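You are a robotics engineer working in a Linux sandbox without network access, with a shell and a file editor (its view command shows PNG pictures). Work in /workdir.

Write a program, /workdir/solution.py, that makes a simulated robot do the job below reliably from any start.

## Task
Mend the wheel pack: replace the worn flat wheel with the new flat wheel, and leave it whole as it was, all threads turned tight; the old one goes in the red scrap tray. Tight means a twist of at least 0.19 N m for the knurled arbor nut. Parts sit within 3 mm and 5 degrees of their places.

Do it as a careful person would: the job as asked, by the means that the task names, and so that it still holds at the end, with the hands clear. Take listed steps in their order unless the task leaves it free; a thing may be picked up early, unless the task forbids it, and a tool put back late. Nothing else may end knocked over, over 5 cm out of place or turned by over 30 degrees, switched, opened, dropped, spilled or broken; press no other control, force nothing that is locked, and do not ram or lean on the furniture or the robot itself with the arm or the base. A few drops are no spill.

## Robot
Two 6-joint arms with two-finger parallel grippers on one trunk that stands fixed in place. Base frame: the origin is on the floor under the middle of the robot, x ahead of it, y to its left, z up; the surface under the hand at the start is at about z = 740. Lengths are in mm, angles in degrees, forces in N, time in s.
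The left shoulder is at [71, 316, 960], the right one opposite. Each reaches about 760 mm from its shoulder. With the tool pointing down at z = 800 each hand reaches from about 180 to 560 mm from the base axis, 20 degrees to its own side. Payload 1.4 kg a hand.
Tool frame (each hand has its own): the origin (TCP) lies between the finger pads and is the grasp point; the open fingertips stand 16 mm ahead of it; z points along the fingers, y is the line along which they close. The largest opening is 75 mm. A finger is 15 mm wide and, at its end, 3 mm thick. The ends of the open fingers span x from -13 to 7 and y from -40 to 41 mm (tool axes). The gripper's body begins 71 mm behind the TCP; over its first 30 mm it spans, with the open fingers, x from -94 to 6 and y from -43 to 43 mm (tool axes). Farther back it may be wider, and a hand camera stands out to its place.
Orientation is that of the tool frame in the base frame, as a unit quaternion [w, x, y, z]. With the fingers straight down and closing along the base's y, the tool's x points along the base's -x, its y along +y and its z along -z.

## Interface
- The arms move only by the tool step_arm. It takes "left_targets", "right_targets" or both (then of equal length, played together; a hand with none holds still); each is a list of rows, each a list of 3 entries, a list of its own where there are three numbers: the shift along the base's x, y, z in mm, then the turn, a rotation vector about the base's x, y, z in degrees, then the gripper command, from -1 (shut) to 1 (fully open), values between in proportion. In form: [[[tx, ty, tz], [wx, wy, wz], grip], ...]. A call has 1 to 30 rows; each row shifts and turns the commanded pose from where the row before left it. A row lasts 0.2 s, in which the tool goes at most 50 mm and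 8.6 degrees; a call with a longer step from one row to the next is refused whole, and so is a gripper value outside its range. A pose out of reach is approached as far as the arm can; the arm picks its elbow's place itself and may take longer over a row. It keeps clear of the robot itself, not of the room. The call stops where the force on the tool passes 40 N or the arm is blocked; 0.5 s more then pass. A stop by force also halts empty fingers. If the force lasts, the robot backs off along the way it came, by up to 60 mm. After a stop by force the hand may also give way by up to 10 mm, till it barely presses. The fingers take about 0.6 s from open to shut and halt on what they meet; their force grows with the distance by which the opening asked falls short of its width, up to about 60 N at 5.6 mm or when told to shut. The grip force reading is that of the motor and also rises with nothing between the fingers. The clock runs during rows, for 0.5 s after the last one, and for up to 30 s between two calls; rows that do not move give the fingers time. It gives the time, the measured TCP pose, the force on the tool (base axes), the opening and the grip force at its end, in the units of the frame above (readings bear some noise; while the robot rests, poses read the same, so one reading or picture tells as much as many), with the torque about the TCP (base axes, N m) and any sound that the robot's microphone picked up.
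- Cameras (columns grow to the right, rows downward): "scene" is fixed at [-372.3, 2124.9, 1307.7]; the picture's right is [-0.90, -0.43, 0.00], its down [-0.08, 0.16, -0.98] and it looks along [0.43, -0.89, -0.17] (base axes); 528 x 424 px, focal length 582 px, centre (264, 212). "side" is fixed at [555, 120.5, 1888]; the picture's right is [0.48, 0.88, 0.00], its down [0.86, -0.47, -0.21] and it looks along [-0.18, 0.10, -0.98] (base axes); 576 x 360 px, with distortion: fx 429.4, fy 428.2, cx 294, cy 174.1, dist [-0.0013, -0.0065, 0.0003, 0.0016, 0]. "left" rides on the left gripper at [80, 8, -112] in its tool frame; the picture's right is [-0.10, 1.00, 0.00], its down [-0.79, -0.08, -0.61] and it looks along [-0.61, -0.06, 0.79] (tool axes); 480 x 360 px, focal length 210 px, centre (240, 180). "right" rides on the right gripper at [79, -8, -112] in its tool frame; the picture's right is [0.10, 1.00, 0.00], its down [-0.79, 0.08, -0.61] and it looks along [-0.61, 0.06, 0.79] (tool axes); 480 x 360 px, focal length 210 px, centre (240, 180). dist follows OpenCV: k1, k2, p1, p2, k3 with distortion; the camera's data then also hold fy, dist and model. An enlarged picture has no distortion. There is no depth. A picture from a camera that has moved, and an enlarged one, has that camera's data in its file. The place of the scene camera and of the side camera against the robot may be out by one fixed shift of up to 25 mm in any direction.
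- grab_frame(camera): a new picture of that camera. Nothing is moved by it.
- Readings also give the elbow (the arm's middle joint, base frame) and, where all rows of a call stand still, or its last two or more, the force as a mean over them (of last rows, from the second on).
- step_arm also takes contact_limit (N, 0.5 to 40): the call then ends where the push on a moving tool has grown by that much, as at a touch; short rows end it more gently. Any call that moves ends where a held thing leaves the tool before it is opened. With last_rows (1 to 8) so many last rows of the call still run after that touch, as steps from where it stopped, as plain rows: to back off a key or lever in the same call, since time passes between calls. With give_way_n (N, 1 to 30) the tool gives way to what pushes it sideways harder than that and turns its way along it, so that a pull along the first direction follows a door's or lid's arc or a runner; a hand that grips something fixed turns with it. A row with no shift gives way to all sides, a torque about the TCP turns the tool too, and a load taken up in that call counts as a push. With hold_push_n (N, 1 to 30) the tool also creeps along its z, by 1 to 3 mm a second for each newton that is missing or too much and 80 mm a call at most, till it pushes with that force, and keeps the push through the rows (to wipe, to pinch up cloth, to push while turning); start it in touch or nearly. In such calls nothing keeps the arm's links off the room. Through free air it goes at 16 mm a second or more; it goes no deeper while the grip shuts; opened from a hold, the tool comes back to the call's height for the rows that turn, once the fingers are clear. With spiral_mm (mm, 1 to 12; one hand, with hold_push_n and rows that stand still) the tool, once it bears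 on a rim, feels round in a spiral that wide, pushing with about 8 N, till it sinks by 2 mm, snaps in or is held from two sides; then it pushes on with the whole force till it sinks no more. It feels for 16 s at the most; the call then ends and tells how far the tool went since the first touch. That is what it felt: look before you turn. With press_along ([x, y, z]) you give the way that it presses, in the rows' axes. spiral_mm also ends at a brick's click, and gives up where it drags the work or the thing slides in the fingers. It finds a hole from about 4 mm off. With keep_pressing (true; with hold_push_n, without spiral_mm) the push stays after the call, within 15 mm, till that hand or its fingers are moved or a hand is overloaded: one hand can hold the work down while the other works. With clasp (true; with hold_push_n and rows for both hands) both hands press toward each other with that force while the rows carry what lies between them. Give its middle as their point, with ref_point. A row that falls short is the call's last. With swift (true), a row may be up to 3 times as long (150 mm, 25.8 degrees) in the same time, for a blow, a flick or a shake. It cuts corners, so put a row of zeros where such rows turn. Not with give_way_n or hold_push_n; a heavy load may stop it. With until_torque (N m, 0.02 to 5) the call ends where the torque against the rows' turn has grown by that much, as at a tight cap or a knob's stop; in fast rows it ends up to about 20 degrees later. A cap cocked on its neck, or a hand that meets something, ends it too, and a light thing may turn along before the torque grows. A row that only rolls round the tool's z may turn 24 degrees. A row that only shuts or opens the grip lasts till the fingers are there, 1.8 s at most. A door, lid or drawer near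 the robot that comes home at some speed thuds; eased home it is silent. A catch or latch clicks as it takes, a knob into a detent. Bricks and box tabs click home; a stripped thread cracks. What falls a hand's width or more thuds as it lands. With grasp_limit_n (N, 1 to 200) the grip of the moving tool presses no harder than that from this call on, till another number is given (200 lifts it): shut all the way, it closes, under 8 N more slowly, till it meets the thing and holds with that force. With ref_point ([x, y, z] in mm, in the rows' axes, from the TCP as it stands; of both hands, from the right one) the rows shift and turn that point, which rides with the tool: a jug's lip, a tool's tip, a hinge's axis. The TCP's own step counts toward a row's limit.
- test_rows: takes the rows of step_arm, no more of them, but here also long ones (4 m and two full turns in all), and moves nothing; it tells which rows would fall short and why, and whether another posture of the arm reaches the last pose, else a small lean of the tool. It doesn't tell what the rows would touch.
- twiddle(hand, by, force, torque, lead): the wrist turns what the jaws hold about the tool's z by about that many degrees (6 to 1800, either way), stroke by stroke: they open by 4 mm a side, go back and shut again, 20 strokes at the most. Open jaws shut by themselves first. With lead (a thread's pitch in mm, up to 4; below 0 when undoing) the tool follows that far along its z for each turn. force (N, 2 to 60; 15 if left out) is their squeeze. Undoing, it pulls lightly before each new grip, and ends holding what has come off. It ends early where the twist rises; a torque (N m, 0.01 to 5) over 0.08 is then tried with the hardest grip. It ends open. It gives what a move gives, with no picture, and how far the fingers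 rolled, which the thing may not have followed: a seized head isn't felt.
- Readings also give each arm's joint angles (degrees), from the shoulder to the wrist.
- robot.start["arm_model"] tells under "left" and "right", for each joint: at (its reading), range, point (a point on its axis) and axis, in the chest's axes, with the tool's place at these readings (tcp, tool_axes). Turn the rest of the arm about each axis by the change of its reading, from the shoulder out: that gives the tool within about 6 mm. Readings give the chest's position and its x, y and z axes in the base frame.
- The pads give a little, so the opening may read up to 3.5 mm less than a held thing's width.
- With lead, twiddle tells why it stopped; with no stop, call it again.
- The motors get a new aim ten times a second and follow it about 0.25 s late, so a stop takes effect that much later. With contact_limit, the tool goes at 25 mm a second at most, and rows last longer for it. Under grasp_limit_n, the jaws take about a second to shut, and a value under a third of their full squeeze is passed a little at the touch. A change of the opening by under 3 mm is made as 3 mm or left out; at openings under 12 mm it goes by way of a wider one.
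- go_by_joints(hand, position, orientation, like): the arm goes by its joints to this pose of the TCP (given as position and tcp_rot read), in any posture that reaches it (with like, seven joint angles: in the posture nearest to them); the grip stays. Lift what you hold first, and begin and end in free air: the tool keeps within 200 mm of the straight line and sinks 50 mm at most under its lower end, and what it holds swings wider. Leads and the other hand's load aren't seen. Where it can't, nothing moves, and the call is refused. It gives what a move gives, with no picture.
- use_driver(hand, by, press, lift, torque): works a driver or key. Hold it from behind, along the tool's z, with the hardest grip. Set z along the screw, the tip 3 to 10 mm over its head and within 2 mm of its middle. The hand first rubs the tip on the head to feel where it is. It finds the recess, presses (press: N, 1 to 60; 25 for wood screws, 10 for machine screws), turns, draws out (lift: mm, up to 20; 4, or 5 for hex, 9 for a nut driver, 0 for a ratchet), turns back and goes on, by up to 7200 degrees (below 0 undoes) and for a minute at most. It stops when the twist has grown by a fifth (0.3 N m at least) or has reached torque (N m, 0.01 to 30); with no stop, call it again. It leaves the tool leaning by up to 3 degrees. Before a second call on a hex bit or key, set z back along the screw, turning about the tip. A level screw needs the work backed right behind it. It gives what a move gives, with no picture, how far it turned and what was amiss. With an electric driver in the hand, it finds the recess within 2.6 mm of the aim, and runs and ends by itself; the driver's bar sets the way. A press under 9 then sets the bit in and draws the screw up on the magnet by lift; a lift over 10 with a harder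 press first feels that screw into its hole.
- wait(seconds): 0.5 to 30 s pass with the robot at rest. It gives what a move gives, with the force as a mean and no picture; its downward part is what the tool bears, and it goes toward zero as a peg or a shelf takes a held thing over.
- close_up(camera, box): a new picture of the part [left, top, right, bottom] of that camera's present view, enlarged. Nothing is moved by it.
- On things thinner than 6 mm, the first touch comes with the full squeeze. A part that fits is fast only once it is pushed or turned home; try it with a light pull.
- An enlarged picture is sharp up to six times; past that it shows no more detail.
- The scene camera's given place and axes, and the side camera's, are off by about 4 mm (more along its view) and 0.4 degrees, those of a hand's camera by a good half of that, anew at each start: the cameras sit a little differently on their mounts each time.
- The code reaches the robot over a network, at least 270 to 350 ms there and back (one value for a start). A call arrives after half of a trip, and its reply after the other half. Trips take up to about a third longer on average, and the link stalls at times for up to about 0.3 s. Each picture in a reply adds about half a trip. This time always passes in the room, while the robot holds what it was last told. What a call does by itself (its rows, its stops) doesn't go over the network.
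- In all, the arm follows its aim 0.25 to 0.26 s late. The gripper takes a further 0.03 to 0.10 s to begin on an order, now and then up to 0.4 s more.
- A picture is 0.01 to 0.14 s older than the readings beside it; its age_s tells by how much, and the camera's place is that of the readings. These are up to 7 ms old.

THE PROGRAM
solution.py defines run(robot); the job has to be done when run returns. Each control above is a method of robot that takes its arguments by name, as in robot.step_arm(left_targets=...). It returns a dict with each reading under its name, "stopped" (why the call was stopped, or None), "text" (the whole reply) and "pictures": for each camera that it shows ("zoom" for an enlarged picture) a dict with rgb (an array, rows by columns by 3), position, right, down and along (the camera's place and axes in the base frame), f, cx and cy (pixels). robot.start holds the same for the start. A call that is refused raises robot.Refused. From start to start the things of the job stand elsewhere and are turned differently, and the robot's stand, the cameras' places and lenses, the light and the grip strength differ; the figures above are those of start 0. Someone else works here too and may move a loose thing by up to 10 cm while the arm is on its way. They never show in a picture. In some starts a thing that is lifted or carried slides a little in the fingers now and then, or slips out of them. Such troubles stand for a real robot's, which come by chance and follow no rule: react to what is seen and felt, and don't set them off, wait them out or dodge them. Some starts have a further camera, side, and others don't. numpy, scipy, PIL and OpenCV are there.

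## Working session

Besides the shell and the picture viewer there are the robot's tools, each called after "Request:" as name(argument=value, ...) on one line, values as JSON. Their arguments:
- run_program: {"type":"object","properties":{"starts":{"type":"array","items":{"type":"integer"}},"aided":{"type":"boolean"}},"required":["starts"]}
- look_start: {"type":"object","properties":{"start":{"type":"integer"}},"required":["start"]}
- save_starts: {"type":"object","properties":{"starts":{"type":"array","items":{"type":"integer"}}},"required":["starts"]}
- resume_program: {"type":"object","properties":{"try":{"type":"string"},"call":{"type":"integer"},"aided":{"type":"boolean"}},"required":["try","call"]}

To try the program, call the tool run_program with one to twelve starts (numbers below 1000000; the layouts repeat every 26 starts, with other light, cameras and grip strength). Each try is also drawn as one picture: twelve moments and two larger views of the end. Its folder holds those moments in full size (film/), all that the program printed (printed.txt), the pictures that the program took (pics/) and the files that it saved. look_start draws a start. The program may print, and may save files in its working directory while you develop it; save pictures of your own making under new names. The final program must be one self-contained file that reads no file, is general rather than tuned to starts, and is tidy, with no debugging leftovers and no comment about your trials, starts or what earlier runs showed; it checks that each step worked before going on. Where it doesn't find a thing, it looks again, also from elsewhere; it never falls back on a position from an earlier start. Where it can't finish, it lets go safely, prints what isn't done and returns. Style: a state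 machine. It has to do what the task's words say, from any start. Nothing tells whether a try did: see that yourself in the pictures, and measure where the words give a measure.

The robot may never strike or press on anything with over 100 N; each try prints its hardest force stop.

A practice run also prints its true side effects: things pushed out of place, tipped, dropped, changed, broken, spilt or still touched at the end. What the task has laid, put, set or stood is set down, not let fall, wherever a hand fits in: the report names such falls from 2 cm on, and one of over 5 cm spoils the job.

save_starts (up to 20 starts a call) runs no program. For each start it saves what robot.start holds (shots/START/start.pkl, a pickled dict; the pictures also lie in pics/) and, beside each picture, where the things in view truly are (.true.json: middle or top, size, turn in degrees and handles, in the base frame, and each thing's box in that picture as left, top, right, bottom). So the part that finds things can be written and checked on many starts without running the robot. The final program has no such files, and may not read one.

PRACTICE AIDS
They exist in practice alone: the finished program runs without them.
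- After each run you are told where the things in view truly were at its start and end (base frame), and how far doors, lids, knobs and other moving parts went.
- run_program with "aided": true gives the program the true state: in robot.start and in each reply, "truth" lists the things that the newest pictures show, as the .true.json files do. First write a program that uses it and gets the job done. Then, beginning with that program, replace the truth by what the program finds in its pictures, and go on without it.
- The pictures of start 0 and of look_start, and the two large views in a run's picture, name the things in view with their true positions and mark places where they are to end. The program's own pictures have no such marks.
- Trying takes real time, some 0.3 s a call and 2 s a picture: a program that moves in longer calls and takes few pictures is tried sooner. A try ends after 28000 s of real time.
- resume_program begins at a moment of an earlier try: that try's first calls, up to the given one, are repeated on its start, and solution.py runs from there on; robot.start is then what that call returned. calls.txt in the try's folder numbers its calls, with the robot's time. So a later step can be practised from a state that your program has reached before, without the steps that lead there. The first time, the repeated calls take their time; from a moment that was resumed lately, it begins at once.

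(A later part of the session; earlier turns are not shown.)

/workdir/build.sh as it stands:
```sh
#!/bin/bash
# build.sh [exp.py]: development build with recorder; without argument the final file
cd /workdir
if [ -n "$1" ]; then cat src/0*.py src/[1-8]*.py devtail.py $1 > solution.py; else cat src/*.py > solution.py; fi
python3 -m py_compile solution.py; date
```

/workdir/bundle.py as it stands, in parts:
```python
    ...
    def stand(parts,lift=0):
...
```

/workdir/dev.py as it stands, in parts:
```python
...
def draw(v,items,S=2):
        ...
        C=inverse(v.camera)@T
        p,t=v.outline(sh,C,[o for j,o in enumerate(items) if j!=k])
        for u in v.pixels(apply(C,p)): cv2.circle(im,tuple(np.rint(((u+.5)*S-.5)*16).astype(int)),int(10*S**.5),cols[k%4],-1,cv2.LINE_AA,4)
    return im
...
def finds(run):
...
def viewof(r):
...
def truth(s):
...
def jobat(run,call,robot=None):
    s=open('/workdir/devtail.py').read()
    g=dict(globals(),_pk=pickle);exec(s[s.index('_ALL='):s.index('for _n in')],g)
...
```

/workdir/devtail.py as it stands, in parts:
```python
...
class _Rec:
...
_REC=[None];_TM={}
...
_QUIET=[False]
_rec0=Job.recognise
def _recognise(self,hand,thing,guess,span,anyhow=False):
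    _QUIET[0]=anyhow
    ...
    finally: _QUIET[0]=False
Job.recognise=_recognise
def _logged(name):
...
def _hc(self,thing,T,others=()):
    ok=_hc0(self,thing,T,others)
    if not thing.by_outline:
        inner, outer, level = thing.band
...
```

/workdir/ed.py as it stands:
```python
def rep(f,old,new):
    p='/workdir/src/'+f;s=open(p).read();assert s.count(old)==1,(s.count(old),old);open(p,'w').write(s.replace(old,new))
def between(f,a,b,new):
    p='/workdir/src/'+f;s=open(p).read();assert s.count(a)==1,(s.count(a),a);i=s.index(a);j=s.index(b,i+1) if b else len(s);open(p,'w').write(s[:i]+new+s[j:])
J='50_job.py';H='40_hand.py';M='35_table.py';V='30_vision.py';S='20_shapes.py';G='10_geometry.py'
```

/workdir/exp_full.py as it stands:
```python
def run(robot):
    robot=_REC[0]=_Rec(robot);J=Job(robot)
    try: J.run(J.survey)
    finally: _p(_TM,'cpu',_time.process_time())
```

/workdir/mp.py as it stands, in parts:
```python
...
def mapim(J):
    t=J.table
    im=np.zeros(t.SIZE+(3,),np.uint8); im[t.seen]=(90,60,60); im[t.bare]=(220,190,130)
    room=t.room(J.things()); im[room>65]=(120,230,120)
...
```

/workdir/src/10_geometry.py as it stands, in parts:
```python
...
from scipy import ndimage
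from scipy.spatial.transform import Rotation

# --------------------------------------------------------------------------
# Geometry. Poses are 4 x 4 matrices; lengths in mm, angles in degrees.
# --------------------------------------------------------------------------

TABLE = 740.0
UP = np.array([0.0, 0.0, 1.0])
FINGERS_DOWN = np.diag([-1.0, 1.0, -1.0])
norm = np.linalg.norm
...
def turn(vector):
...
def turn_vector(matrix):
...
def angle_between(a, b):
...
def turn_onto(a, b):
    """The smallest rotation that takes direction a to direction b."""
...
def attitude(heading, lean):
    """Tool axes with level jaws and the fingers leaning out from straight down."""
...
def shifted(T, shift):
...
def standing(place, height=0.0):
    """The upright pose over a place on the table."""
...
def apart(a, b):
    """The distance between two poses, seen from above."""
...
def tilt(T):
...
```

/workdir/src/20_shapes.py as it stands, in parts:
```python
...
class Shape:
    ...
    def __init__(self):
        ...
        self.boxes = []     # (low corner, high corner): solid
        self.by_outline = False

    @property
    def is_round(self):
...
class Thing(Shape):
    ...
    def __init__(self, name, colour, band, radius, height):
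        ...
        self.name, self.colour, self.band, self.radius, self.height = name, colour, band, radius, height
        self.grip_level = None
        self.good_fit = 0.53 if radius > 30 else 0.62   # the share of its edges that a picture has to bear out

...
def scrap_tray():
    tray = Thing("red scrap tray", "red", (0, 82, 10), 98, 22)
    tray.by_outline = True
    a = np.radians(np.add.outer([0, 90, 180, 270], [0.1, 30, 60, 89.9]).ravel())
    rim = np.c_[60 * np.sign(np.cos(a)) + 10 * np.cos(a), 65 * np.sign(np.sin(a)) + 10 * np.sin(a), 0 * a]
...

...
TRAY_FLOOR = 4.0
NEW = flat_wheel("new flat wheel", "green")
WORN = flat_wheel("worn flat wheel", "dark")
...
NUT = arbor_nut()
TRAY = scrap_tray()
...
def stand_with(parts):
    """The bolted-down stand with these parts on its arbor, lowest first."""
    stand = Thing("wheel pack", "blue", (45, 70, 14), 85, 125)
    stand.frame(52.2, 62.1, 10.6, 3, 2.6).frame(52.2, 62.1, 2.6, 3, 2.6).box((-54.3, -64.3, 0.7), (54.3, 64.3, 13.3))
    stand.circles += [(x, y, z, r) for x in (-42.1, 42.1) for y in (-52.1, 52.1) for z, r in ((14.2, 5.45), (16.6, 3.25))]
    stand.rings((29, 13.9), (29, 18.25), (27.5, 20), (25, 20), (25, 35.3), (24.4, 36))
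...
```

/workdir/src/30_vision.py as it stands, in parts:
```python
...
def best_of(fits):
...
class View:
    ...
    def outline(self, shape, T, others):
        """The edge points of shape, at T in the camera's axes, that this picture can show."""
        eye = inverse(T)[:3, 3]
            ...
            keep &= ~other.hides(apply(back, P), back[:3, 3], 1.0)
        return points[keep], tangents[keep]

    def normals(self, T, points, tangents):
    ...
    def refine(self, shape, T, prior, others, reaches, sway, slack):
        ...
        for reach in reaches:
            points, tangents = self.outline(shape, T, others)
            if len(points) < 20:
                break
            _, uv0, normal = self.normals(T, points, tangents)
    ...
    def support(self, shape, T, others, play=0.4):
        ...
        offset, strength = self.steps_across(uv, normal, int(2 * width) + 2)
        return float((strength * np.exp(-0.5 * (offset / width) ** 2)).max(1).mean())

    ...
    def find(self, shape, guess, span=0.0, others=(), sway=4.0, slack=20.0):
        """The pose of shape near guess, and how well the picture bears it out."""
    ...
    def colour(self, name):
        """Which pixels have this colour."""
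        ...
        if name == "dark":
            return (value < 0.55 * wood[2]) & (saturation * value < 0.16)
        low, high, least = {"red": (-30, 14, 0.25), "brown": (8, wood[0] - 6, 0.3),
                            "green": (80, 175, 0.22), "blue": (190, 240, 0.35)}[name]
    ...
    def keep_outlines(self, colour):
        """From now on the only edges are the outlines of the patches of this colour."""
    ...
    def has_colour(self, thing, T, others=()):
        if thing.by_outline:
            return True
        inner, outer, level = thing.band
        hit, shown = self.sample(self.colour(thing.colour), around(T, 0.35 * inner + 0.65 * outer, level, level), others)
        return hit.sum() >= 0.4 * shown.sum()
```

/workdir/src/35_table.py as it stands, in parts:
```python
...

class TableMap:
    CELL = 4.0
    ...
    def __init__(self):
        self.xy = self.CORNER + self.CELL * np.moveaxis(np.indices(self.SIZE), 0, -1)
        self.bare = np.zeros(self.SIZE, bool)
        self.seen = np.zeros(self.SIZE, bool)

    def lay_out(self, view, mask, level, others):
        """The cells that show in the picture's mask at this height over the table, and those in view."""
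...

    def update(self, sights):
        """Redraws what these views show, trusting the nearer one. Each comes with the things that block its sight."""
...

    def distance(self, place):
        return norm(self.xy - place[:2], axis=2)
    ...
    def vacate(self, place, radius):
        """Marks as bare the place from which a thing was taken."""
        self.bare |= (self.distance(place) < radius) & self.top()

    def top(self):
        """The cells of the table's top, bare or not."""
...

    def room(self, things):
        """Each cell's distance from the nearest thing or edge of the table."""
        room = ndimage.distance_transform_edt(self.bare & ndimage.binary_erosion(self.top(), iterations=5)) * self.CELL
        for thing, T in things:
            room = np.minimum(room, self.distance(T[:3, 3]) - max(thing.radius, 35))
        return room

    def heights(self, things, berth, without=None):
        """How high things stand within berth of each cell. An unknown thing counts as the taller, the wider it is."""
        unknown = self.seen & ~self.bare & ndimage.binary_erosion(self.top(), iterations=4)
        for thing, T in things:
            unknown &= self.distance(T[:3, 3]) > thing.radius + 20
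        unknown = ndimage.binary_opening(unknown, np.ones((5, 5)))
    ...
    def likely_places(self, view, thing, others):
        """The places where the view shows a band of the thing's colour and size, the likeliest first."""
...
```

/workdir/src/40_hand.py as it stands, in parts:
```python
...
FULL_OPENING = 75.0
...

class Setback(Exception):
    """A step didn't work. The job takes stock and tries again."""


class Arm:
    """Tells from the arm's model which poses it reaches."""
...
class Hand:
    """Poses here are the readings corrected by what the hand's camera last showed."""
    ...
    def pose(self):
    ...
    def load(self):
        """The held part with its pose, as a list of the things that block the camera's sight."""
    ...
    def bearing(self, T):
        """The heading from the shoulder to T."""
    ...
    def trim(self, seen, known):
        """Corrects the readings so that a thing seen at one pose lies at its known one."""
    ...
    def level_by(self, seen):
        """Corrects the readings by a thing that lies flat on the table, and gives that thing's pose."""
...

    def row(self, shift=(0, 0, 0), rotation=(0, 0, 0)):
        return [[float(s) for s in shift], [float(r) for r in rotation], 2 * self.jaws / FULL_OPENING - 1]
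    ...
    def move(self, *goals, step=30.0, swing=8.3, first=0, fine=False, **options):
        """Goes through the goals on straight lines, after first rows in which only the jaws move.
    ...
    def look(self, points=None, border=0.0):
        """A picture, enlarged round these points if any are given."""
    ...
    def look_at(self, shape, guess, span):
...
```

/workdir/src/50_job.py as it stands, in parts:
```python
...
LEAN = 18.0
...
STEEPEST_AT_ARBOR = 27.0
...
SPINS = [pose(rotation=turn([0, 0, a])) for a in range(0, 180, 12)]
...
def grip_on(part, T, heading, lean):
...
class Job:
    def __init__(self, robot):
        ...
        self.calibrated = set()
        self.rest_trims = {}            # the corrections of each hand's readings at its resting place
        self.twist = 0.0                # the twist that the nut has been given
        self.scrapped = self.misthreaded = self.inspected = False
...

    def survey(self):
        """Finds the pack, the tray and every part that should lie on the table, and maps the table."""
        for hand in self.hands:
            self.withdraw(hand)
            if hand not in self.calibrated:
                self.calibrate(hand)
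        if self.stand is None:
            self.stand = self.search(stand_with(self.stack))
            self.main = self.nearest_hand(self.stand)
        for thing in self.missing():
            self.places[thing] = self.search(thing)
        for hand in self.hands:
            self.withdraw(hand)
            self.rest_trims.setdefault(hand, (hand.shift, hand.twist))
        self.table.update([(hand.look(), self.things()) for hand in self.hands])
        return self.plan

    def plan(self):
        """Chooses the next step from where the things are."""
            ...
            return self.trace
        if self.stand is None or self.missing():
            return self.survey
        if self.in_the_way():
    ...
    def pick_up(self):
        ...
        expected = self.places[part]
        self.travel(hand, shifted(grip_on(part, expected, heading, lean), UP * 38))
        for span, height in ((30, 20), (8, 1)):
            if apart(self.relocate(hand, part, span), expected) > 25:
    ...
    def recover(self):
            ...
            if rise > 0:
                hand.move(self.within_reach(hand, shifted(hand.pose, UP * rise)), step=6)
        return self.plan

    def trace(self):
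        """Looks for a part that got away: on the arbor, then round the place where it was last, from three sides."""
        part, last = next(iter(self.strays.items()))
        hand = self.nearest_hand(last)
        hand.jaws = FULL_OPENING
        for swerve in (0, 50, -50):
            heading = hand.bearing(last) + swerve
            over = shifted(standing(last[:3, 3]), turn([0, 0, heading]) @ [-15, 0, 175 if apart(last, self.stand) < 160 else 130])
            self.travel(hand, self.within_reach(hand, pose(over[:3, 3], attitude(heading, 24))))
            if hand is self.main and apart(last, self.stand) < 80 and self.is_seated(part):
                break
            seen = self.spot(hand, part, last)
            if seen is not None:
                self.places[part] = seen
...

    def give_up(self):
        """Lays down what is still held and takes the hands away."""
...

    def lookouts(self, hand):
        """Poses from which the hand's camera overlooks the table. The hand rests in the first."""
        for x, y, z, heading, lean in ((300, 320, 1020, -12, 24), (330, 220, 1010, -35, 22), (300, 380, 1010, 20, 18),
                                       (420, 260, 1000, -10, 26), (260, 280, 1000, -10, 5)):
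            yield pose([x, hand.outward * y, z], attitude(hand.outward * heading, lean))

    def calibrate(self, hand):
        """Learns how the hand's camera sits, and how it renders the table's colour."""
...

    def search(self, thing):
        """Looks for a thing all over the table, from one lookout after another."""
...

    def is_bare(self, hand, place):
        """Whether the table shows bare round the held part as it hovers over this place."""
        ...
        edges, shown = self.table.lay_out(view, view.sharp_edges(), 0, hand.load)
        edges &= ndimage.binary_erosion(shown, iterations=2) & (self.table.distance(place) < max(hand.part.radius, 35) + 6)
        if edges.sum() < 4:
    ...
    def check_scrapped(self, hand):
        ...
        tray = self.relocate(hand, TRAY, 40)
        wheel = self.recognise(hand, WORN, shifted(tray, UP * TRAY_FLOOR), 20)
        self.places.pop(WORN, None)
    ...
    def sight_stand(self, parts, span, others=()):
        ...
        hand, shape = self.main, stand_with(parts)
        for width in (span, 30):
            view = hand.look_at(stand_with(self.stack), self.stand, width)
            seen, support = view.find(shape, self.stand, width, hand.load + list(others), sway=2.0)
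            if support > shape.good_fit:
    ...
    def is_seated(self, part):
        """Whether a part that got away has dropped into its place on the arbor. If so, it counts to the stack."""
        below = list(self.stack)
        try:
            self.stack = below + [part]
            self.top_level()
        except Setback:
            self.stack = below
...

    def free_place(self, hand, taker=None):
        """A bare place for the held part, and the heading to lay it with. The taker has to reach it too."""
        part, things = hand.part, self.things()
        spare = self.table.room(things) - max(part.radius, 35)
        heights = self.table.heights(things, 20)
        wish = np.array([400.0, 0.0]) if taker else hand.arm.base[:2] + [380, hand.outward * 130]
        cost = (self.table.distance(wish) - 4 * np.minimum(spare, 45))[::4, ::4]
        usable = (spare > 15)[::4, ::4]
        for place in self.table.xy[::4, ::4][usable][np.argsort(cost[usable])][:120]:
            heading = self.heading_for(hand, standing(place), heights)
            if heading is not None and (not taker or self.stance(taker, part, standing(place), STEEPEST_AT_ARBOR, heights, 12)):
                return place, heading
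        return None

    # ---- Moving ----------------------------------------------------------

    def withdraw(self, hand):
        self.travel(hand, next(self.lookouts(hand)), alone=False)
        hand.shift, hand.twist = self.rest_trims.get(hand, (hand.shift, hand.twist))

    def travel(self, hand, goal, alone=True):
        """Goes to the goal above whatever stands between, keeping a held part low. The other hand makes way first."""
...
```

View /workdir/v/a.png

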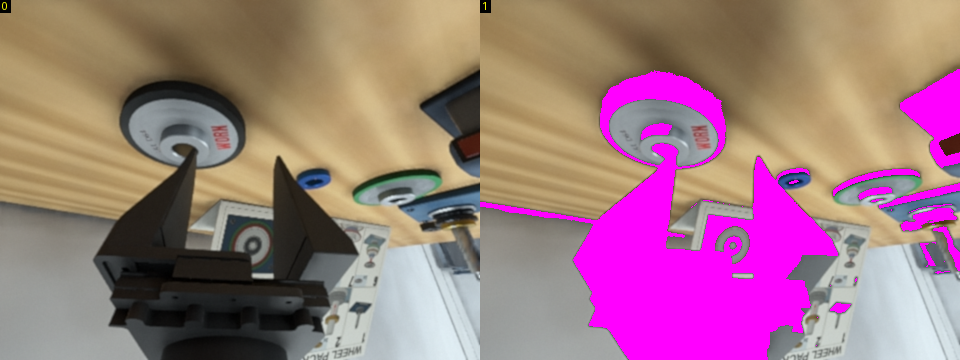

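```bash
cd /workdir && cp -r src src_014 && python3 - <<'E'
from ed import *
# shapes
rep(S,'''        self.by_outline = False
''','''        self.by_outline = False
        self.least_shown = 0.0  # the share of its edges that a picture has to have in view
''')
rep(S,'''        self.grip_level = None
''','''        self.grip_level, self.least_shown = None, 0.6
''')
rep(S,"    tray.by_outline = True\n","    tray.by_outline, tray.least_shown = True, 0.35\n")
rep(S,'''85, 125)
''','''85, 125)
    stand.least_shown = 0.2
''')
# vision
rep(V,'''that this picture can show."""''','''that this picture can show; also their share of all."""''')
rep(V,"        return points[keep], tangents[keep]\n","        return points[keep], tangents[keep], keep.sum() / max(len(keep), 1)\n")
rep(V,'''            points, tangents = self.outline(shape, T, others)
            if len(points) < 20:
                break''','''            points, tangents, _ = self.outline(shape, T, others)
            if len(points) < 20:
                break''')
rep(V,'''        points, tangents = self.outline(shape, T, others)
        if len(points) < 20:
            return 0.0''','''        points, tangents, shown = self.outline(shape, T, others)
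        if len(points) < 20 or shape.is_round and angle_between(T[:3, 2], -T[:3, 3]) > 77:
            return 0.0''')
rep(V,'''        return float((strength * np.exp(-0.5 * (offset / width) ** 2)).max(1).mean())''','''        borne_out = (strength * np.exp(-0.5 * (offset / width) ** 2)).max(1).mean()
        return float(borne_out * shown / max(shown, shape.least_shown))''')
rep(V,'''        points, tangents = self.outline(shape, T, others)
        if len(points) < 20:
            return []''','''        points, tangents, _ = self.outline(shape, T, others)
        if len(points) < 20:
            return []''')
rep(V,'''(saturation * value < 0.16)
''','''(saturation * value < 0.16) & ~(self.colour("green") & (saturation > 0.35))
''')
rep(V,'''        if thing.by_outline:
            return True
        inner''','''        if not thing.is_round:
            return True
        inner''')
rep(V,"return hit.sum() >= 0.4 * shown.sum()","return hit.mean() >= max(0.4 * shown.mean(), 0.25)")
# table
rep(M,'''        self.seen = np.zeros(self.SIZE, bool)
''','''        self.unknown = np.zeros(self.SIZE)      # the heights of the things that aren't the job's
''')
between(M,'    def update(','    def distance','''    def draw(self, views, things):
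        """Draws what these views show, trusting the nearer one. An unknown thing counts as the taller, the wider it is."""
        bare, shown = map(np.array, zip(*(self.lay_out(view, view.colour("wood"), 0, things) for view in views)))
        distance = np.where(shown, [self.distance(view.camera[:3, 3]) for view in views], np.inf)
        clutter = ndimage.binary_opening((shown & ~bare & (distance < 1.25 * distance.min(0))).any(0), np.ones((3, 3)))
        self.bare = shown.any(0) & ~clutter
        clutter &= ndimage.binary_erosion(self.top(), iterations=4)
        for thing, T in things:
            clutter &= self.distance(T[:3, 3]) > thing.radius + 20
        clutter = ndimage.binary_opening(clutter, np.ones((5, 5)))
        self.unknown = clutter * np.maximum(65, 2 * self.CELL * ndimage.distance_transform_edt(clutter))

''')
between(M,'    def room(','        for thing, T in things:\n            if thing is without','''    def room(self, things):
        """Each cell's distance from the nearest thing or edge of the table. Small things need room for the fingers."""
        free = self.bare & ndimage.binary_erosion(self.top(), iterations=5) & (self.heights(things, 8) == 0)
        room = ndimage.distance_transform_edt(free) * self.CELL
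        for _, T in things:
            room = np.minimum(room, self.distance(T[:3, 3]) - FINGER_ROOM)
        return room

    def heights(self, things, berth, without=None):
        """How high things stand within berth of each cell."""
        heights = self.unknown
''')
rep(M,'class TableMap:','FINGER_ROOM = 35.0\n\n\nclass TableMap:')
# hand
rep(H,'''    def row(self''','''    def take_bearing(self, seen, known):
        """Corrects the readings, their heading too, by a thing that lies flat at a known place some way off."""
        seen, tool = self.level_by(seen), self.pose[:3, 3]
        R = turn_onto(*((T[:3, 3] - tool) * [1, 1, 0] for T in (seen, known)))
        if norm(turn_vector(R)) < 10 and apart(seen, known) < 45:
            self.trim(seen, pose(known[:3, 3], R @ seen[:3, :3]))

    def row(self''')
# job
rep(J,"        self.rest_trims = {}            # the corrections of each hand's readings at its resting place\n","")
between(J,'    def survey(self):','    def plan(','''    def survey(self):
        """Finds the pack, the tray and every part that should lie on the table, and maps the table."""
        for hand in self.hands:
            if hand not in self.calibrated:
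                self.calibrate(hand)
        if self.stand is None:
            self.stand = self.search(stand_with(self.stack))
            self.main = self.nearest_hand(self.stand)
        for thing in self.missing():
            self.places[thing] = self.search(thing)
        views = [self.overview(hand, lookout) for hand in self.hands for lookout in self.lookouts(hand)[1::-1]]
        self.table.draw(views, self.things())
        return self.plan

''')
rep(J,'''        if self.stand is None or self.missing():
            return self.survey''','''        if self.setbacks % 3 == 2 and self.surveyed_after != self.setbacks:
            self.stand = None
        if self.stand is None or self.missing() or not self.table.bare.any():
            return self.survey''')
rep(J,'''        if self.setbacks % 3 == 2 and self.surveyed_after != self.setbacks:
            self.stand = None
''','')
rep(J,'''                hand.move(self.within_reach(hand, shifted(hand.pose, UP * rise)), step=6)
        return self.plan''','''                hand.move(self.within_reach(hand, shifted(hand.pose, UP * rise)), step=6)
        return self.survey if self.setbacks % 3 == 0 and not self.carrier() and not self.strays else self.plan''')
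rep(J,'''        if self.stand is None:
            self.stand = self.search(stand_with(self.stack))
            self.main = self.nearest_hand(self.stand)
''','''        self.stand = self.search(stand_with(self.stack))
        self.main = self.nearest_hand(self.stand)
''')
rep(J,"        if self.stand is None or self.missing() or not self.table.bare.any():","        if self.missing() or not self.table.bare.any():")
between(J,'    def trace(self):','    def give_up','''    def trace(self):
        """Looks for a thing that got away. A part that has dropped onto the arbor is taken off again."""
        thing, last = next(iter(self.strays.items()))
        seated = thing.is_round and apart(last, self.stand) < 80 and self.is_seated(thing)
        seen = None if seated else self.look_closely(thing, last)
        del self.strays[thing]
        if seated:
            return self.unscrew if thing is NUT else self.pull_off
        if seen is not None:
            self.places[thing] = seen
        return self.plan

''')
between(J,'    def lookouts(','    def calibrate','''    def lookouts(self, hand):
        """Poses from which the hand's camera overlooks the table. The hand rests in the first."""
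        return [pose([x, hand.outward * y, z], attitude(hand.outward * heading, lean)) for x, y, z, heading, lean in
                ((300, 320, 1020, -12, 24), (250, 370, 1000, 8, 8), (330, 220, 1010, -35, 22), (420, 260, 1000, -10, 26),
                 (380, 480, 1000, 10, 22))]

''')
between(J,'    def search(','    def is_bare','''    def overview(self, hand, lookout):
        """The view from a lookout, put right by the pack or the tray, whichever is on the hand's side."""
        self.travel(hand, lookout)
        landmark, known = self.things()[0] if hand is self.main else (TRAY, self.places[TRAY])
        seen = self.recognise(hand, landmark, [known], 50)
        if seen is not None:
            hand.take_bearing(seen, known)
        return hand.look()

    def search(self, thing):
        """Looks for a thing all over the table, from one lookout after another, and makes sure of it from near by."""
        for lookouts in zip(*map(self.lookouts, self.hands)):
            for hand, lookout in zip(self.hands, lookouts):
                self.travel(hand, lookout)
                seen = self.spot(hand, thing)
                if seen is not None:
                    seen = self.look_closely(thing, seen)
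                if seen is not None:
                    return seen
        raise Setback(f"the {thing.name} is nowhere to be seen")

    def look_closely(self, thing, last):
        """Looks for a thing round the place where it was last, from three sides. Gives its pose, or None."""
        hand = self.nearest_hand(last)
        hand.jaws = FULL_OPENING
        for heading in hand.bearing(last) + np.array([0, 50, -50]):
            over = standing(last[:3, 3], 195)[:3, 3] - turn([0, 0, heading]) @ [100, 0, 0]
            self.travel(hand, self.within_reach(hand, pose(over, attitude(heading, LEAN))))
            seen = self.spot(hand, thing, last, 40)
            if seen is not None:
                return seen
        return None

    def spot(self, hand, thing, last=None, span=0):
        """The pose of a thing, from where the hand is, or None. One that lies free also corrects the hand's readings."""
        for guesses, width in self.guesses(hand, thing, last, span):
            seen = self.recognise(hand, thing, guesses, width)
            if seen is not None:
                return hand.level_by(seen) if not thing.is_round or self.lies_free(thing, seen) else seen
        return None

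    def guesses(self, hand, thing, last, span):
        """How a thing may lie: as it lay last; else where its colour shows, flat, raised or tipped."""
        if last is not None:
            yield [last], span
        view = hand.look()
        places = [standing(place) for place in self.table.likely_places(view, thing, self.blockers(hand, thing))]
        for place in places[:6 if thing.is_round else 3]:
            yield [place @ spin for spin in SPINS[:1 if thing.is_round else None]], 35
        if last is not None and thing.is_round:
            for place in [place for place in places if apart(place, last) < 250][:3]:
                ray = view.camera[:3, 3] - place[:3, 3]
                yield [place @ tip for tip in TIPS] + [shifted(place, ray * rise / ray[2]) for rise in (25, 50, 75, 100)], 40

    def recognise(self, hand, thing, guesses, span):
        """The pose of the thing near one of the guesses, or None."""
        view, others = hand.look_at(thing, guesses[0], span), self.blockers(hand, thing)
        if thing.by_outline:
            view.keep_outlines(thing.colour)
        seen, support = best_of(view.find(thing, T, span, others, sway=8.0 if span > 30 else 4.0) for T in guesses)
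        if span > 10:
            seen, support = view.find(thing, seen, 8, others)
        likely = tilt(seen) < 50 and -50 < seen[2, 3] - TABLE < 140
        return seen if likely and support > thing.good_fit and view.has_colour(thing, seen, others) else None

    def relocate(self, hand, thing, span):
        """Looks anew at a loose thing, which someone may have moved, and gives its pose."""
        last = self.places.pop(thing)
        seen = self.spot(hand, thing, last, span)
        if seen is None or apart(seen, last) > 25:
            self.table.vacate(last[:3, 3], thing.radius + 10)
        if seen is None:
            self.strays[thing] = last
            raise Setback(f"the {thing.name} isn't where it was")
        self.places[thing] = seen
        return seen

''')
rep(J,"self.recognise(hand, WORN, shifted(tray, UP * TRAY_FLOOR), 20)","self.recognise(hand, WORN, [shifted(tray, UP * TRAY_FLOOR)], 20)")
rep(J,'''        for width in (span, 30):
            view = hand.look_at(stand_with(self.stack), self.stand, width)
            seen, support = view.find(shape, self.stand, width, hand.load + list(others), sway=2.0)''','''        for width, sway in ((span, 2.0), (40, 5.0)):
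            view = hand.look_at(stand_with(self.stack), self.stand, width)
            seen, support = view.find(shape, self.stand, width, hand.load + list(others), sway)''')
rep(J,'''        below = list(self.stack)
        try:
            self.stack = below + [part]
            self.top_level()''','''        below = list(self.stack)
        try:
            self.stack = below + [part]
            self.go_over_arbor(LEAN)
            self.top_level()''')
between(J,'    def withdraw(','    def travel','''    def withdraw(self, hand):
        self.travel(hand, self.lookouts(hand)[0], alone=False)

''')
between(J,'    def free_place(','    # ---- Moving','''    def free_place(self, hand, taker=None):
        """A bare place for the held part, and the heading to lay it with. The taker has to reach it too."""
        part, things = hand.part, self.things()
        spare = self.table.room(things) - max(part.radius, FINGER_ROOM)
        heights = self.table.heights(things, 20)
        wish = np.array([400.0, 0.0]) if taker else hand.arm.base[:2] + [380, hand.outward * 130]
        cost = self.table.distance(wish) - 4 * np.minimum(spare, 30) + 500 * (spare < 14)
        usable = (spare > 6) & np.all([self.table.distance(h.arm.base) < 620 for h in (hand, taker or hand)], 0)
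        usable[np.any(np.indices(usable.shape) % 4, 0)] = False
        for place in self.table.xy[usable][np.argsort(cost[usable])][:150]:
            heading = self.heading_for(hand, standing(place), heights)
            if heading is not None and (not taker or self.stance(taker, part, standing(place), STEEPEST_AT_ARBOR, heights, 12)):
                return place, heading
        return None

''')
rep(J,"max(hand.part.radius, 35) + 6","max(hand.part.radius, FINGER_ROOM) + 4")
rep(J,'''        self.travel(hand, shifted(grip_on(part, expected, heading, lean), UP * 38))
        for span, height in ((30, 20), (8, 1)):''','''        self.travel(hand, self.within_reach(hand, shifted(grip_on(part, expected, heading, lean), UP * 65)))
        for span, height in ((30, 22), (10, 1)):''')
E
sed -i 's/p,t=v.outline/p,t,_=v.outline/' dev.py; sed -i 's/im\[t.seen\]=(90,60,60)/im[t.unknown>0]=(90,60,60)/' mp.py
python3 - <<'E'
s=open('/workdir/devtail.py').read()
i=s.index('def _recognise');j=s.index('Job.recognise=_recognise')
s=s[:i]+'''def _recognise(self,hand,thing,guesses,span):
    _QUIET[0]=len(guesses)>1
    try: return _rec0(self,hand,thing,guesses,span)
    finally: _QUIET[0]=False
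'''+s[j:]
s=s.replace("if not thing.by_outline:","if thing.is_round:")
s+='''_look0=Hand.look
_VW=open('views.pkl','wb')
def _look(self,points=None,border=0.0):
    v=_look0(self,points,border)
    if points is None:
        _pk.dump(dict(n=_REC[0].n,png=cv2.imencode('.png',v.rgb,[cv2.IMWRITE_PNG_COMPRESSION,1])[1],f=v.f,centre=v.centre,camera=v.camera,tool=v.tool,opening=v.opening,wood=v.wood,truth=_REC[0].truth),_VW);_VW.flush()
    return v
Hand.look=_look
'''
open('/workdir/devtail.py','w').write(s)
E
cat >> dev.py <<'E'
def views(run):
    f=open(f'/workdir/runs/{run}/views.pkl','rb');S={}
    while True:
        try:r=pickle.load(f);S[r['n']]=r
        except EOFError:break
    return S
E
cat > exp_survey.py <<'E'
def run(robot):
    robot=_REC[0]=_Rec(robot);J=Job(robot)
    J.survey();J.go_over_arbor(LEAN);J.top_level()
    part=NEW;hand,heading,lean=J.choose_grip(part);expected=J.places[part]
    J.travel(hand, J.within_reach(hand, shifted(grip_on(part, expected, heading, lean), UP * 65)))
    print(hand.side,round(heading),lean,(J.relocate(hand,part,30)-expected)[:3,3])
    J.report()
E
./build.sh exp_survey.py
```

```text
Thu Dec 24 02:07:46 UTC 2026
```

Request:
run_program(starts=[3,9,10,14], aided=true)

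```text
start 3: the program crashed; ended at 59 s after 34 calls; force stops 0; side effects: none; picture: runs/015_start3/film.png
truly, at the start (base frame, mm): new flat wheel middle [579.0, 95.0, 750.0], turned 120.0 degrees; bevel wheel middle [553.0, 215.0, 814.0], turned -90.0 degrees; thick spacer middle [553.0, 215.0, 828.0], turned -90.0 degrees; dish wheel middle [553.0, 215.0, 841.0], turned -90.0 degrees; knurled arbor nut middle [553.0, 215.0, 857.0], turned -90.0 degrees; worn flat wheel middle [553.0, 215.0, 794.0], turned -90.0 degrees; red scrap tray top [521.0, -277.0, 744.0], turned -21.0 degrees; desk code reader middle [503.0, -45.0, 769.0], turned -80.0 degrees; red scrap tray middle [521.0, -277.0, 751.0], turned -21.0 degrees
truly, at the end (base frame, mm): new flat wheel middle [579.0, 95.0, 750.0], turned 120.0 degrees; bevel wheel middle [553.0, 215.0, 814.0], turned -90.0 degrees; thick spacer middle [553.0, 215.0, 828.0], turned -90.0 degrees; dish wheel middle [553.0, 215.0, 841.0], turned -90.0 degrees; knurled arbor nut middle [553.0, 215.0, 857.0], turned -90.0 degrees; worn flat wheel middle [553.0, 215.0, 794.0], turned -90.0 degrees; red scrap tray top [521.0, -277.0, 744.0], turned -21.0 degrees; wheel pack leaflet middle [794.0, 67.0, 873.0], turned -87.0 degrees; desk code reader middle [503.0, -45.0, 769.0], turned -80.0 degrees; red scrap tray middle [521.0, -277.0, 751.0], turned -21.0 degrees
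Traceback (most recent call last):
  File "solution.py", line 1722, in run
    J.survey();J.go_over_arbor(LEAN);J.top_level()
                                     ~~~~~~~~~~~^^
  File "solution.py", line 1692, in _tl
    v=_tl0(self);_p('    level',round(float(v),1));_tr(self.stack[-1].name);return v
  File "solution.py", line 1356, in top_level
    view = self.sight_stand(self.stack[:-1], 8, [(NUT, self.on_arbor(z)) for z in (seat, ARBOR_TOP)])
  File "solution.py", line 1345, in sight_stand
    seen, support = view.find(shape, self.stand, width, hand.load + list(others), sway)
                    ~~~~~~~~~^^^^^^^^^^^^^^^^^^^^^^^^^^^^^^^^^^^^^^^^^^^^^^^^^^^^^^^^^^
TypeError: _find() takes from 3 to 5 positional arguments but 6 were given

start 9: the program crashed; ended at 53 s after 34 calls; force stops 0; side effects: none; picture: runs/015_start9/film.png
truly, at the start (base frame, mm): new flat wheel middle [497.0, 171.0, 750.0], turned -168.0 degrees; bevel wheel middle [553.0, 315.0, 814.0], turned -90.0 degrees; dish wheel middle [553.0, 315.0, 841.0], turned -90.0 degrees; knurled arbor nut middle [553.0, 315.0, 857.0], turned -90.0 degrees; worn flat wheel middle [553.0, 315.0, 794.0], turned -90.0 degrees; red scrap tray top [513.0, -255.0, 744.0], turned -90.0 degrees; desk code reader middle [503.0, 55.0, 769.0], turned -80.0 degrees; red scrap tray middle [513.0, -255.0, 751.0], turned -90.0 degrees
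truly, at the end (base frame, mm): new flat wheel middle [497.0, 171.0, 750.0], turned -168.0 degrees; bevel wheel middle [553.0, 315.0, 814.0], turned -90.0 degrees; dish wheel middle [553.0, 315.0, 841.0], turned -90.0 degrees; knurled arbor nut middle [553.0, 315.0, 857.0], turned -90.0 degrees; worn flat wheel middle [553.0, 315.0, 794.0], turned -90.0 degrees; red scrap tray top [513.0, -255.0, 744.0], turned -90.0 degrees; wheel pack leaflet middle [820.0, 210.0, 873.0], turned -82.0 degrees; desk code reader middle [503.0, 55.0, 769.0], turned -80.0 degrees; red scrap tray middle [513.0, -255.0, 751.0], turned -90.0 degrees
Traceback (most recent call last):
  File "solution.py", line 1722, in run
    J.survey();J.go_over_arbor(LEAN);J.top_level()
                                     ~~~~~~~~~~~^^
  File "solution.py", line 1692, in _tl
    v=_tl0(self);_p('    level',round(float(v),1));_tr(self.stack[-1].name);return v
  File "solution.py", line 1356, in top_level
    view = self.sight_stand(self.stack[:-1], 8, [(NUT, self.on_arbor(z)) for z in (seat, ARBOR_TOP)])
  File "solution.py", line 1345, in sight_stand
    seen, support = view.find(shape, self.stand, width, hand.load + list(others), sway)
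                    ~~~~~~~~~^^^^^^^^^^^^^^^^^^^^^^^^^^^^^^^^^^^^^^^^^^^^^^^^^^^^^^^^^^
TypeError: _find() takes from 3 to 5 positional arguments but 6 were given

start 10: the program crashed; ended at 50 s after 34 calls; force stops 0; side effects: none; picture: runs/015_start10/film.png
truly, at the start (base frame, mm): new flat wheel middle [492.0, 276.0, 750.0], turned 81.0 degrees; bevel wheel middle [453.0, 415.0, 814.0], turned -90.0 degrees; thick spacer middle [453.0, 415.0, 828.0], turned -90.0 degrees; dish wheel middle [453.0, 415.0, 841.0], turned -90.0 degrees; knurled arbor nut middle [453.0, 415.0, 857.0], turned -90.0 degrees; worn flat wheel middle [453.0, 415.0, 794.0], turned -90.0 degrees; red scrap tray top [413.0, -155.0, 744.0], turned -90.0 degrees; red scrap tray middle [413.0, -155.0, 751.0], turned -90.0 degrees
truly, at the end (base frame, mm): new flat wheel middle [492.0, 276.0, 750.0], turned 81.0 degrees; bevel wheel middle [453.0, 415.0, 814.0], turned -90.0 degrees; thick spacer middle [453.0, 415.0, 828.0], turned -90.0 degrees; dish wheel middle [453.0, 415.0, 841.0], turned -90.0 degrees; knurled arbor nut middle [453.0, 415.0, 857.0], turned -90.0 degrees; worn flat wheel middle [453.0, 415.0, 794.0], turned -90.0 degrees; red scrap tray top [413.0, -155.0, 744.0], turned -90.0 degrees; wheel pack leaflet middle [712.0, 347.0, 873.0], turned -75.0 degrees; desk code reader middle [403.0, 155.0, 769.0], turned -80.0 degrees; red scrap tray middle [413.0, -155.0, 751.0], turned -90.0 degrees
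Traceback (most recent call last):
  File "solution.py", line 1722, in run
    J.survey();J.go_over_arbor(LEAN);J.top_level()
                                     ~~~~~~~~~~~^^
  File "solution.py", line 1692, in _tl
    v=_tl0(self);_p('    level',round(float(v),1));_tr(self.stack[-1].name);return v
  File "solution.py", line 1356, in top_level
    view = self.sight_stand(self.stack[:-1], 8, [(NUT, self.on_arbor(z)) for z in (seat, ARBOR_TOP)])
  File "solution.py", line 1345, in sight_stand
    seen, support = view.find(shape, self.stand, width, hand.load + list(others), sway)
                    ~~~~~~~~~^^^^^^^^^^^^^^^^^^^^^^^^^^^^^^^^^^^^^^^^^^^^^^^^^^^^^^^^^^
TypeError: _find() takes from 3 to 5 positional arguments but 6 were given

start 14: the program crashed; ended at 53 s after 34 calls; force stops 0; side effects: none; picture: runs/015_start14/film.png
truly, at the start (base frame, mm): new flat wheel middle [463.0, 140.0, 750.0], turned -7.0 degrees; bevel wheel middle [553.0, 265.0, 814.0], turned -90.0 degrees; thick spacer middle [553.0, 265.0, 828.0], turned -90.0 degrees; dish wheel middle [553.0, 265.0, 841.0], turned -90.0 degrees; knurled arbor nut middle [553.0, 265.0, 857.0], turned -90.0 degrees; worn flat wheel middle [553.0, 265.0, 794.0], turned -90.0 degrees; red scrap tray top [513.0, -305.0, 744.0], turned -90.0 degrees; desk code reader middle [503.0, 5.0, 769.0], turned -80.0 degrees; red scrap tray middle [513.0, -305.0, 751.0], turned -90.0 degrees
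truly, at the end (base frame, mm): new flat wheel middle [463.0, 140.0, 750.0], turned -7.0 degrees; bevel wheel middle [553.0, 265.0, 814.0], turned -90.0 degrees; thick spacer middle [553.0, 265.0, 828.0], turned -90.0 degrees; dish wheel middle [553.0, 265.0, 841.0], turned -90.0 degrees; knurled arbor nut middle [553.0, 265.0, 857.0], turned -90.0 degrees; worn flat wheel middle [553.0, 265.0, 794.0], turned -90.0 degrees; red scrap tray top [513.0, -305.0, 744.0], turned -90.0 degrees; desk code reader middle [503.0, 5.0, 769.0], turned -80.0 degrees; wheel pack leaflet middle [869.0, 327.0, 873.0], turned -89.0 degrees; red scrap tray middle [513.0, -305.0, 751.0], turned -90.0 degrees
Traceback (most recent call last):
  File "solution.py", line 1722, in run
    J.survey();J.go_over_arbor(LEAN);J.top_level()
                                     ~~~~~~~~~~~^^
  File "solution.py", line 1692, in _tl
    v=_tl0(self);_p('    level',round(float(v),1));_tr(self.stack[-1].name);return v
  File "solution.py", line 1356, in top_level
    view = self.sight_stand(self.stack[:-1], 8, [(NUT, self.on_arbor(z)) for z in (seat, ARBOR_TOP)])
  File "solution.py", line 1345, in sight_stand
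    seen, support = view.find(shape, self.stand, width, hand.load + list(others), sway)
                    ~~~~~~~~~^^^^^^^^^^^^^^^^^^^^^^^^^^^^^^^^^^^^^^^^^^^^^^^^^^^^^^^^^^
TypeError: _find() takes from 3 to 5 positional arguments but 6 were given
```

```bash
cd /workdir && sed -i 's/list(others), sway)/list(others), sway=sway)/' src/50_job.py; ./lg.sh 015_start3 5 34 | grep -E "^@" | grep -v "span 8" | cut -c1-130; cat > t.py <<'E'
from dev import *
from mp import mapim
ims=[]
for s in (3,9,10,14):
    run=f'015_start{s}';J=jobat(run,0);F=finds(run);V=views(run)
    J.stand=[r for r in F if r['name']=='wheel pack' and r['k']['span']==50][0]['guess']
    J.places[TRAY]=[r for r in F if 'tray' in r['name'] and r['k']['span']==50][0]['guess']
    J.places[NEW]=[w for o,w in [r for r in F if r['name']=='wheel pack' and r['k']['span']==50][0]['k']['others']][0]
    tr=truth(s);print(s,J.stand[:2,3]-tr['bevel wheel']['centre'][:2],J.places[TRAY][:2,3]-tr['red scrap tray']['centre'][:2],J.places[NEW][:2,3]-tr['new flat wheel']['centre'][:2],[round(r['s'],2) for r in F if r['k']['span']==50])
    J.table.draw([viewof(V[n]) for n in sorted(V)[-4:]],J.things());im=mapim(J)
    c=np.array(tr['bevel wheel']['centre'][:2])+[-50,-260];c=(c-J.table.CORNER)/2;cv2.circle(im,(int(759-c[1]),int(399-c[0])),3,(255,255,0),-1);ims.append(im)
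Image.fromarray(np.vstack([np.hstack(ims[i:i+2]) for i in range(0,len(ims),2)])).save('v/a.png')
E
rm v/a.png; python3 t.py
```

```text
@5 find fingers span 7 s=0.93 at [305.2 -316.75 1013.37] d [5.04 4.25 -6.14] rot [0.02 0.05 -0.01]
@10 find pack span 40 s=0.77 at [557.89 209.62 742.52] d [0.34 -20.82 2.52] rot [-1.45 -0.81 0.02]
@15 find red scrap tray span 40 s=0.87 at [529.99 -281.8 738.74] d [-32.74 9.76 -1.26] rot [-1.42 -0.04 0.71]
@18 find new flat span 35 s=0.80 at [590.09 111.41 754.38] d [-9.91 7.41 14.38] rot [0.16 -0.31 -0.]
@20 find new flat span 40 s=0.82 at [583.21 79.56 743.64] d [-5.38 -31.04 3.64] rot [-2.67 -0.35 0.]
@22 find pack span 50 s=0.68 at [554.45 259.18 718.25] d [-0.7 44.62 -21.75] rot [4.74 0.65 -0.18]
@25 find pack span 50 s=0.71 at [558.94 199.27 755.45] d [3.79 -15.29 15.45] rot [-2.2 -0.48 -3.8]
@28 find red scrap tray span 50 s=0.74 at [537.12 -267.93 723.37] d [7.29 8.96 -16.63] rot [0.07 -1.81 1.28]
@31 find red scrap tray span 50 s=0.79 at [532.25 -280.08 754.13] d [2.42 -3.19 14.13] rot [-1.73 0.97 -2.17]
3 [ 2.15 -0.44] [8.83 0.11] [ 3.02 -6.33] [0.68, 0.71, 0.74, 0.79]
9 [-0.03 -8.49] [ 9.82 -5.5 ] [ 0.05 -3.61] [0.76, 0.76, 0.84, 0.83]
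10 [0.51 0.22] [13.94 -6.51] [ 1.86 -5.87] [0.76, 0.77, 0.76, 0.77]
14 [ 0.37 -2.64] [ 9.36 -4.91] [-0.19 -5.4 ] [0.74, 0.76, 0.82, 0.82]
```

View /workdir/v/a.png

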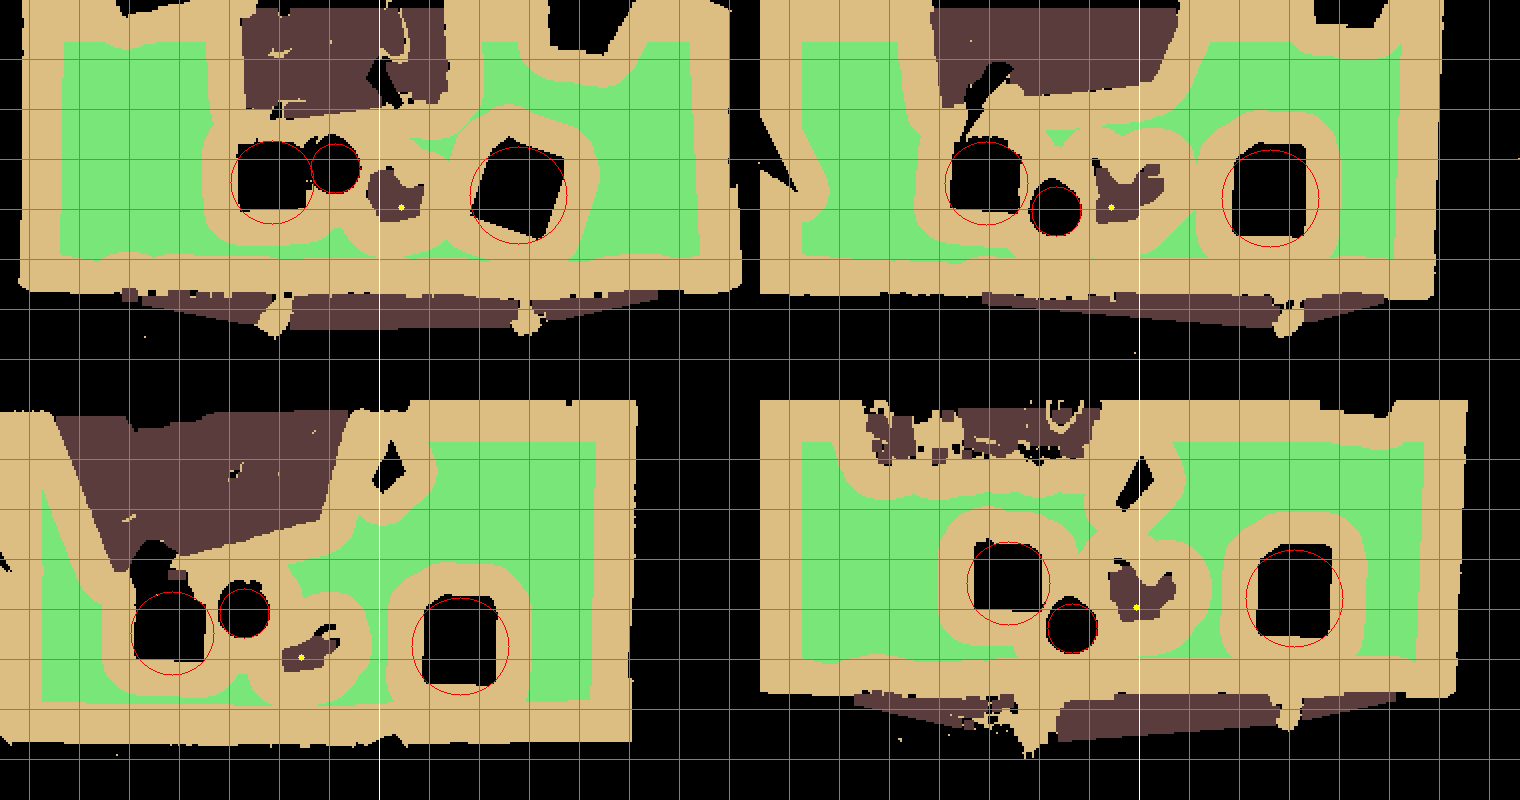

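```bash
cd /workdir && python3 - <<'E'
from ed import *
between(M,'    def draw(','    def distance','''    def draw(self, views, things):
        """Draws what these views show, trusting the nearer one. An unknown thing counts as the taller, the wider it is."""
        bare, shown = map(np.array, zip(*(self.lay_out(view, view.colour("wood"), 0, things) for view in views)))
        distance = np.where(shown, [self.distance(view.camera[:3, 3]) for view in views], np.inf)
        clutter = ndimage.binary_opening((shown & ~bare & (distance < 1.25 * distance.min(0))).any(0), np.ones((3, 3)))
        self.bare = shown.any(0) & ~clutter
        wide = np.argwhere(ndimage.binary_opening(self.bare, np.ones((3, 3)), iterations=12))
        if not len(wide):
            raise Setback("the table doesn't show")
        hull = cv2.convexHull(wide[:, ::-1].astype(np.int32))
        self.top = ndimage.binary_erosion(cv2.fillConvexPoly(np.zeros(self.SIZE, np.uint8), hull, 1), iterations=4)
        for thing, T in things:
            clutter &= self.top & (self.distance(T[:3, 3]) > thing.radius + 20)
        clutter = ndimage.binary_opening(clutter, np.ones((5, 5)))
        self.unknown = clutter * np.maximum(65, 2 * self.CELL * ndimage.distance_transform_edt(clutter))

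''')
between(M,'    def top(self):','    def room','')
rep(M,"(self.distance(place) < radius) & self.top()","self.distance(place) < radius")
rep(M,"ndimage.binary_erosion(self.top(), iterations=5)","self.top")
rep(M,"        self.bare = np.zeros(self.SIZE, bool)\n","        self.top = np.zeros(self.SIZE, bool)    # the table's top, less a border\n        self.bare = np.zeros(self.SIZE, bool)\n")
rep(J,"not self.table.bare.any()","not self.table.top.any()")
rep(H,'''class Setback(Exception):
    """A step didn't work. The job takes stock and tries again."""


''','')
rep(G,'''from scipy.spatial.transform import Rotation

''','''from scipy.spatial.transform import Rotation


class Setback(Exception):
    """A step didn't work. The job takes stock and tries again."""


''')
E
cat >> t.py <<'E'
print([ (np.argwhere(J.table.top[:,c])[0]*4+120) for c in (90,140,190,240,290)])
E
python3 t.py | tail -1; ./build.sh exp_full.py
```

```text
[array([340]), array([336]), array([336]), array([332]), array([336])]
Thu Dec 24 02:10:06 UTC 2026
```

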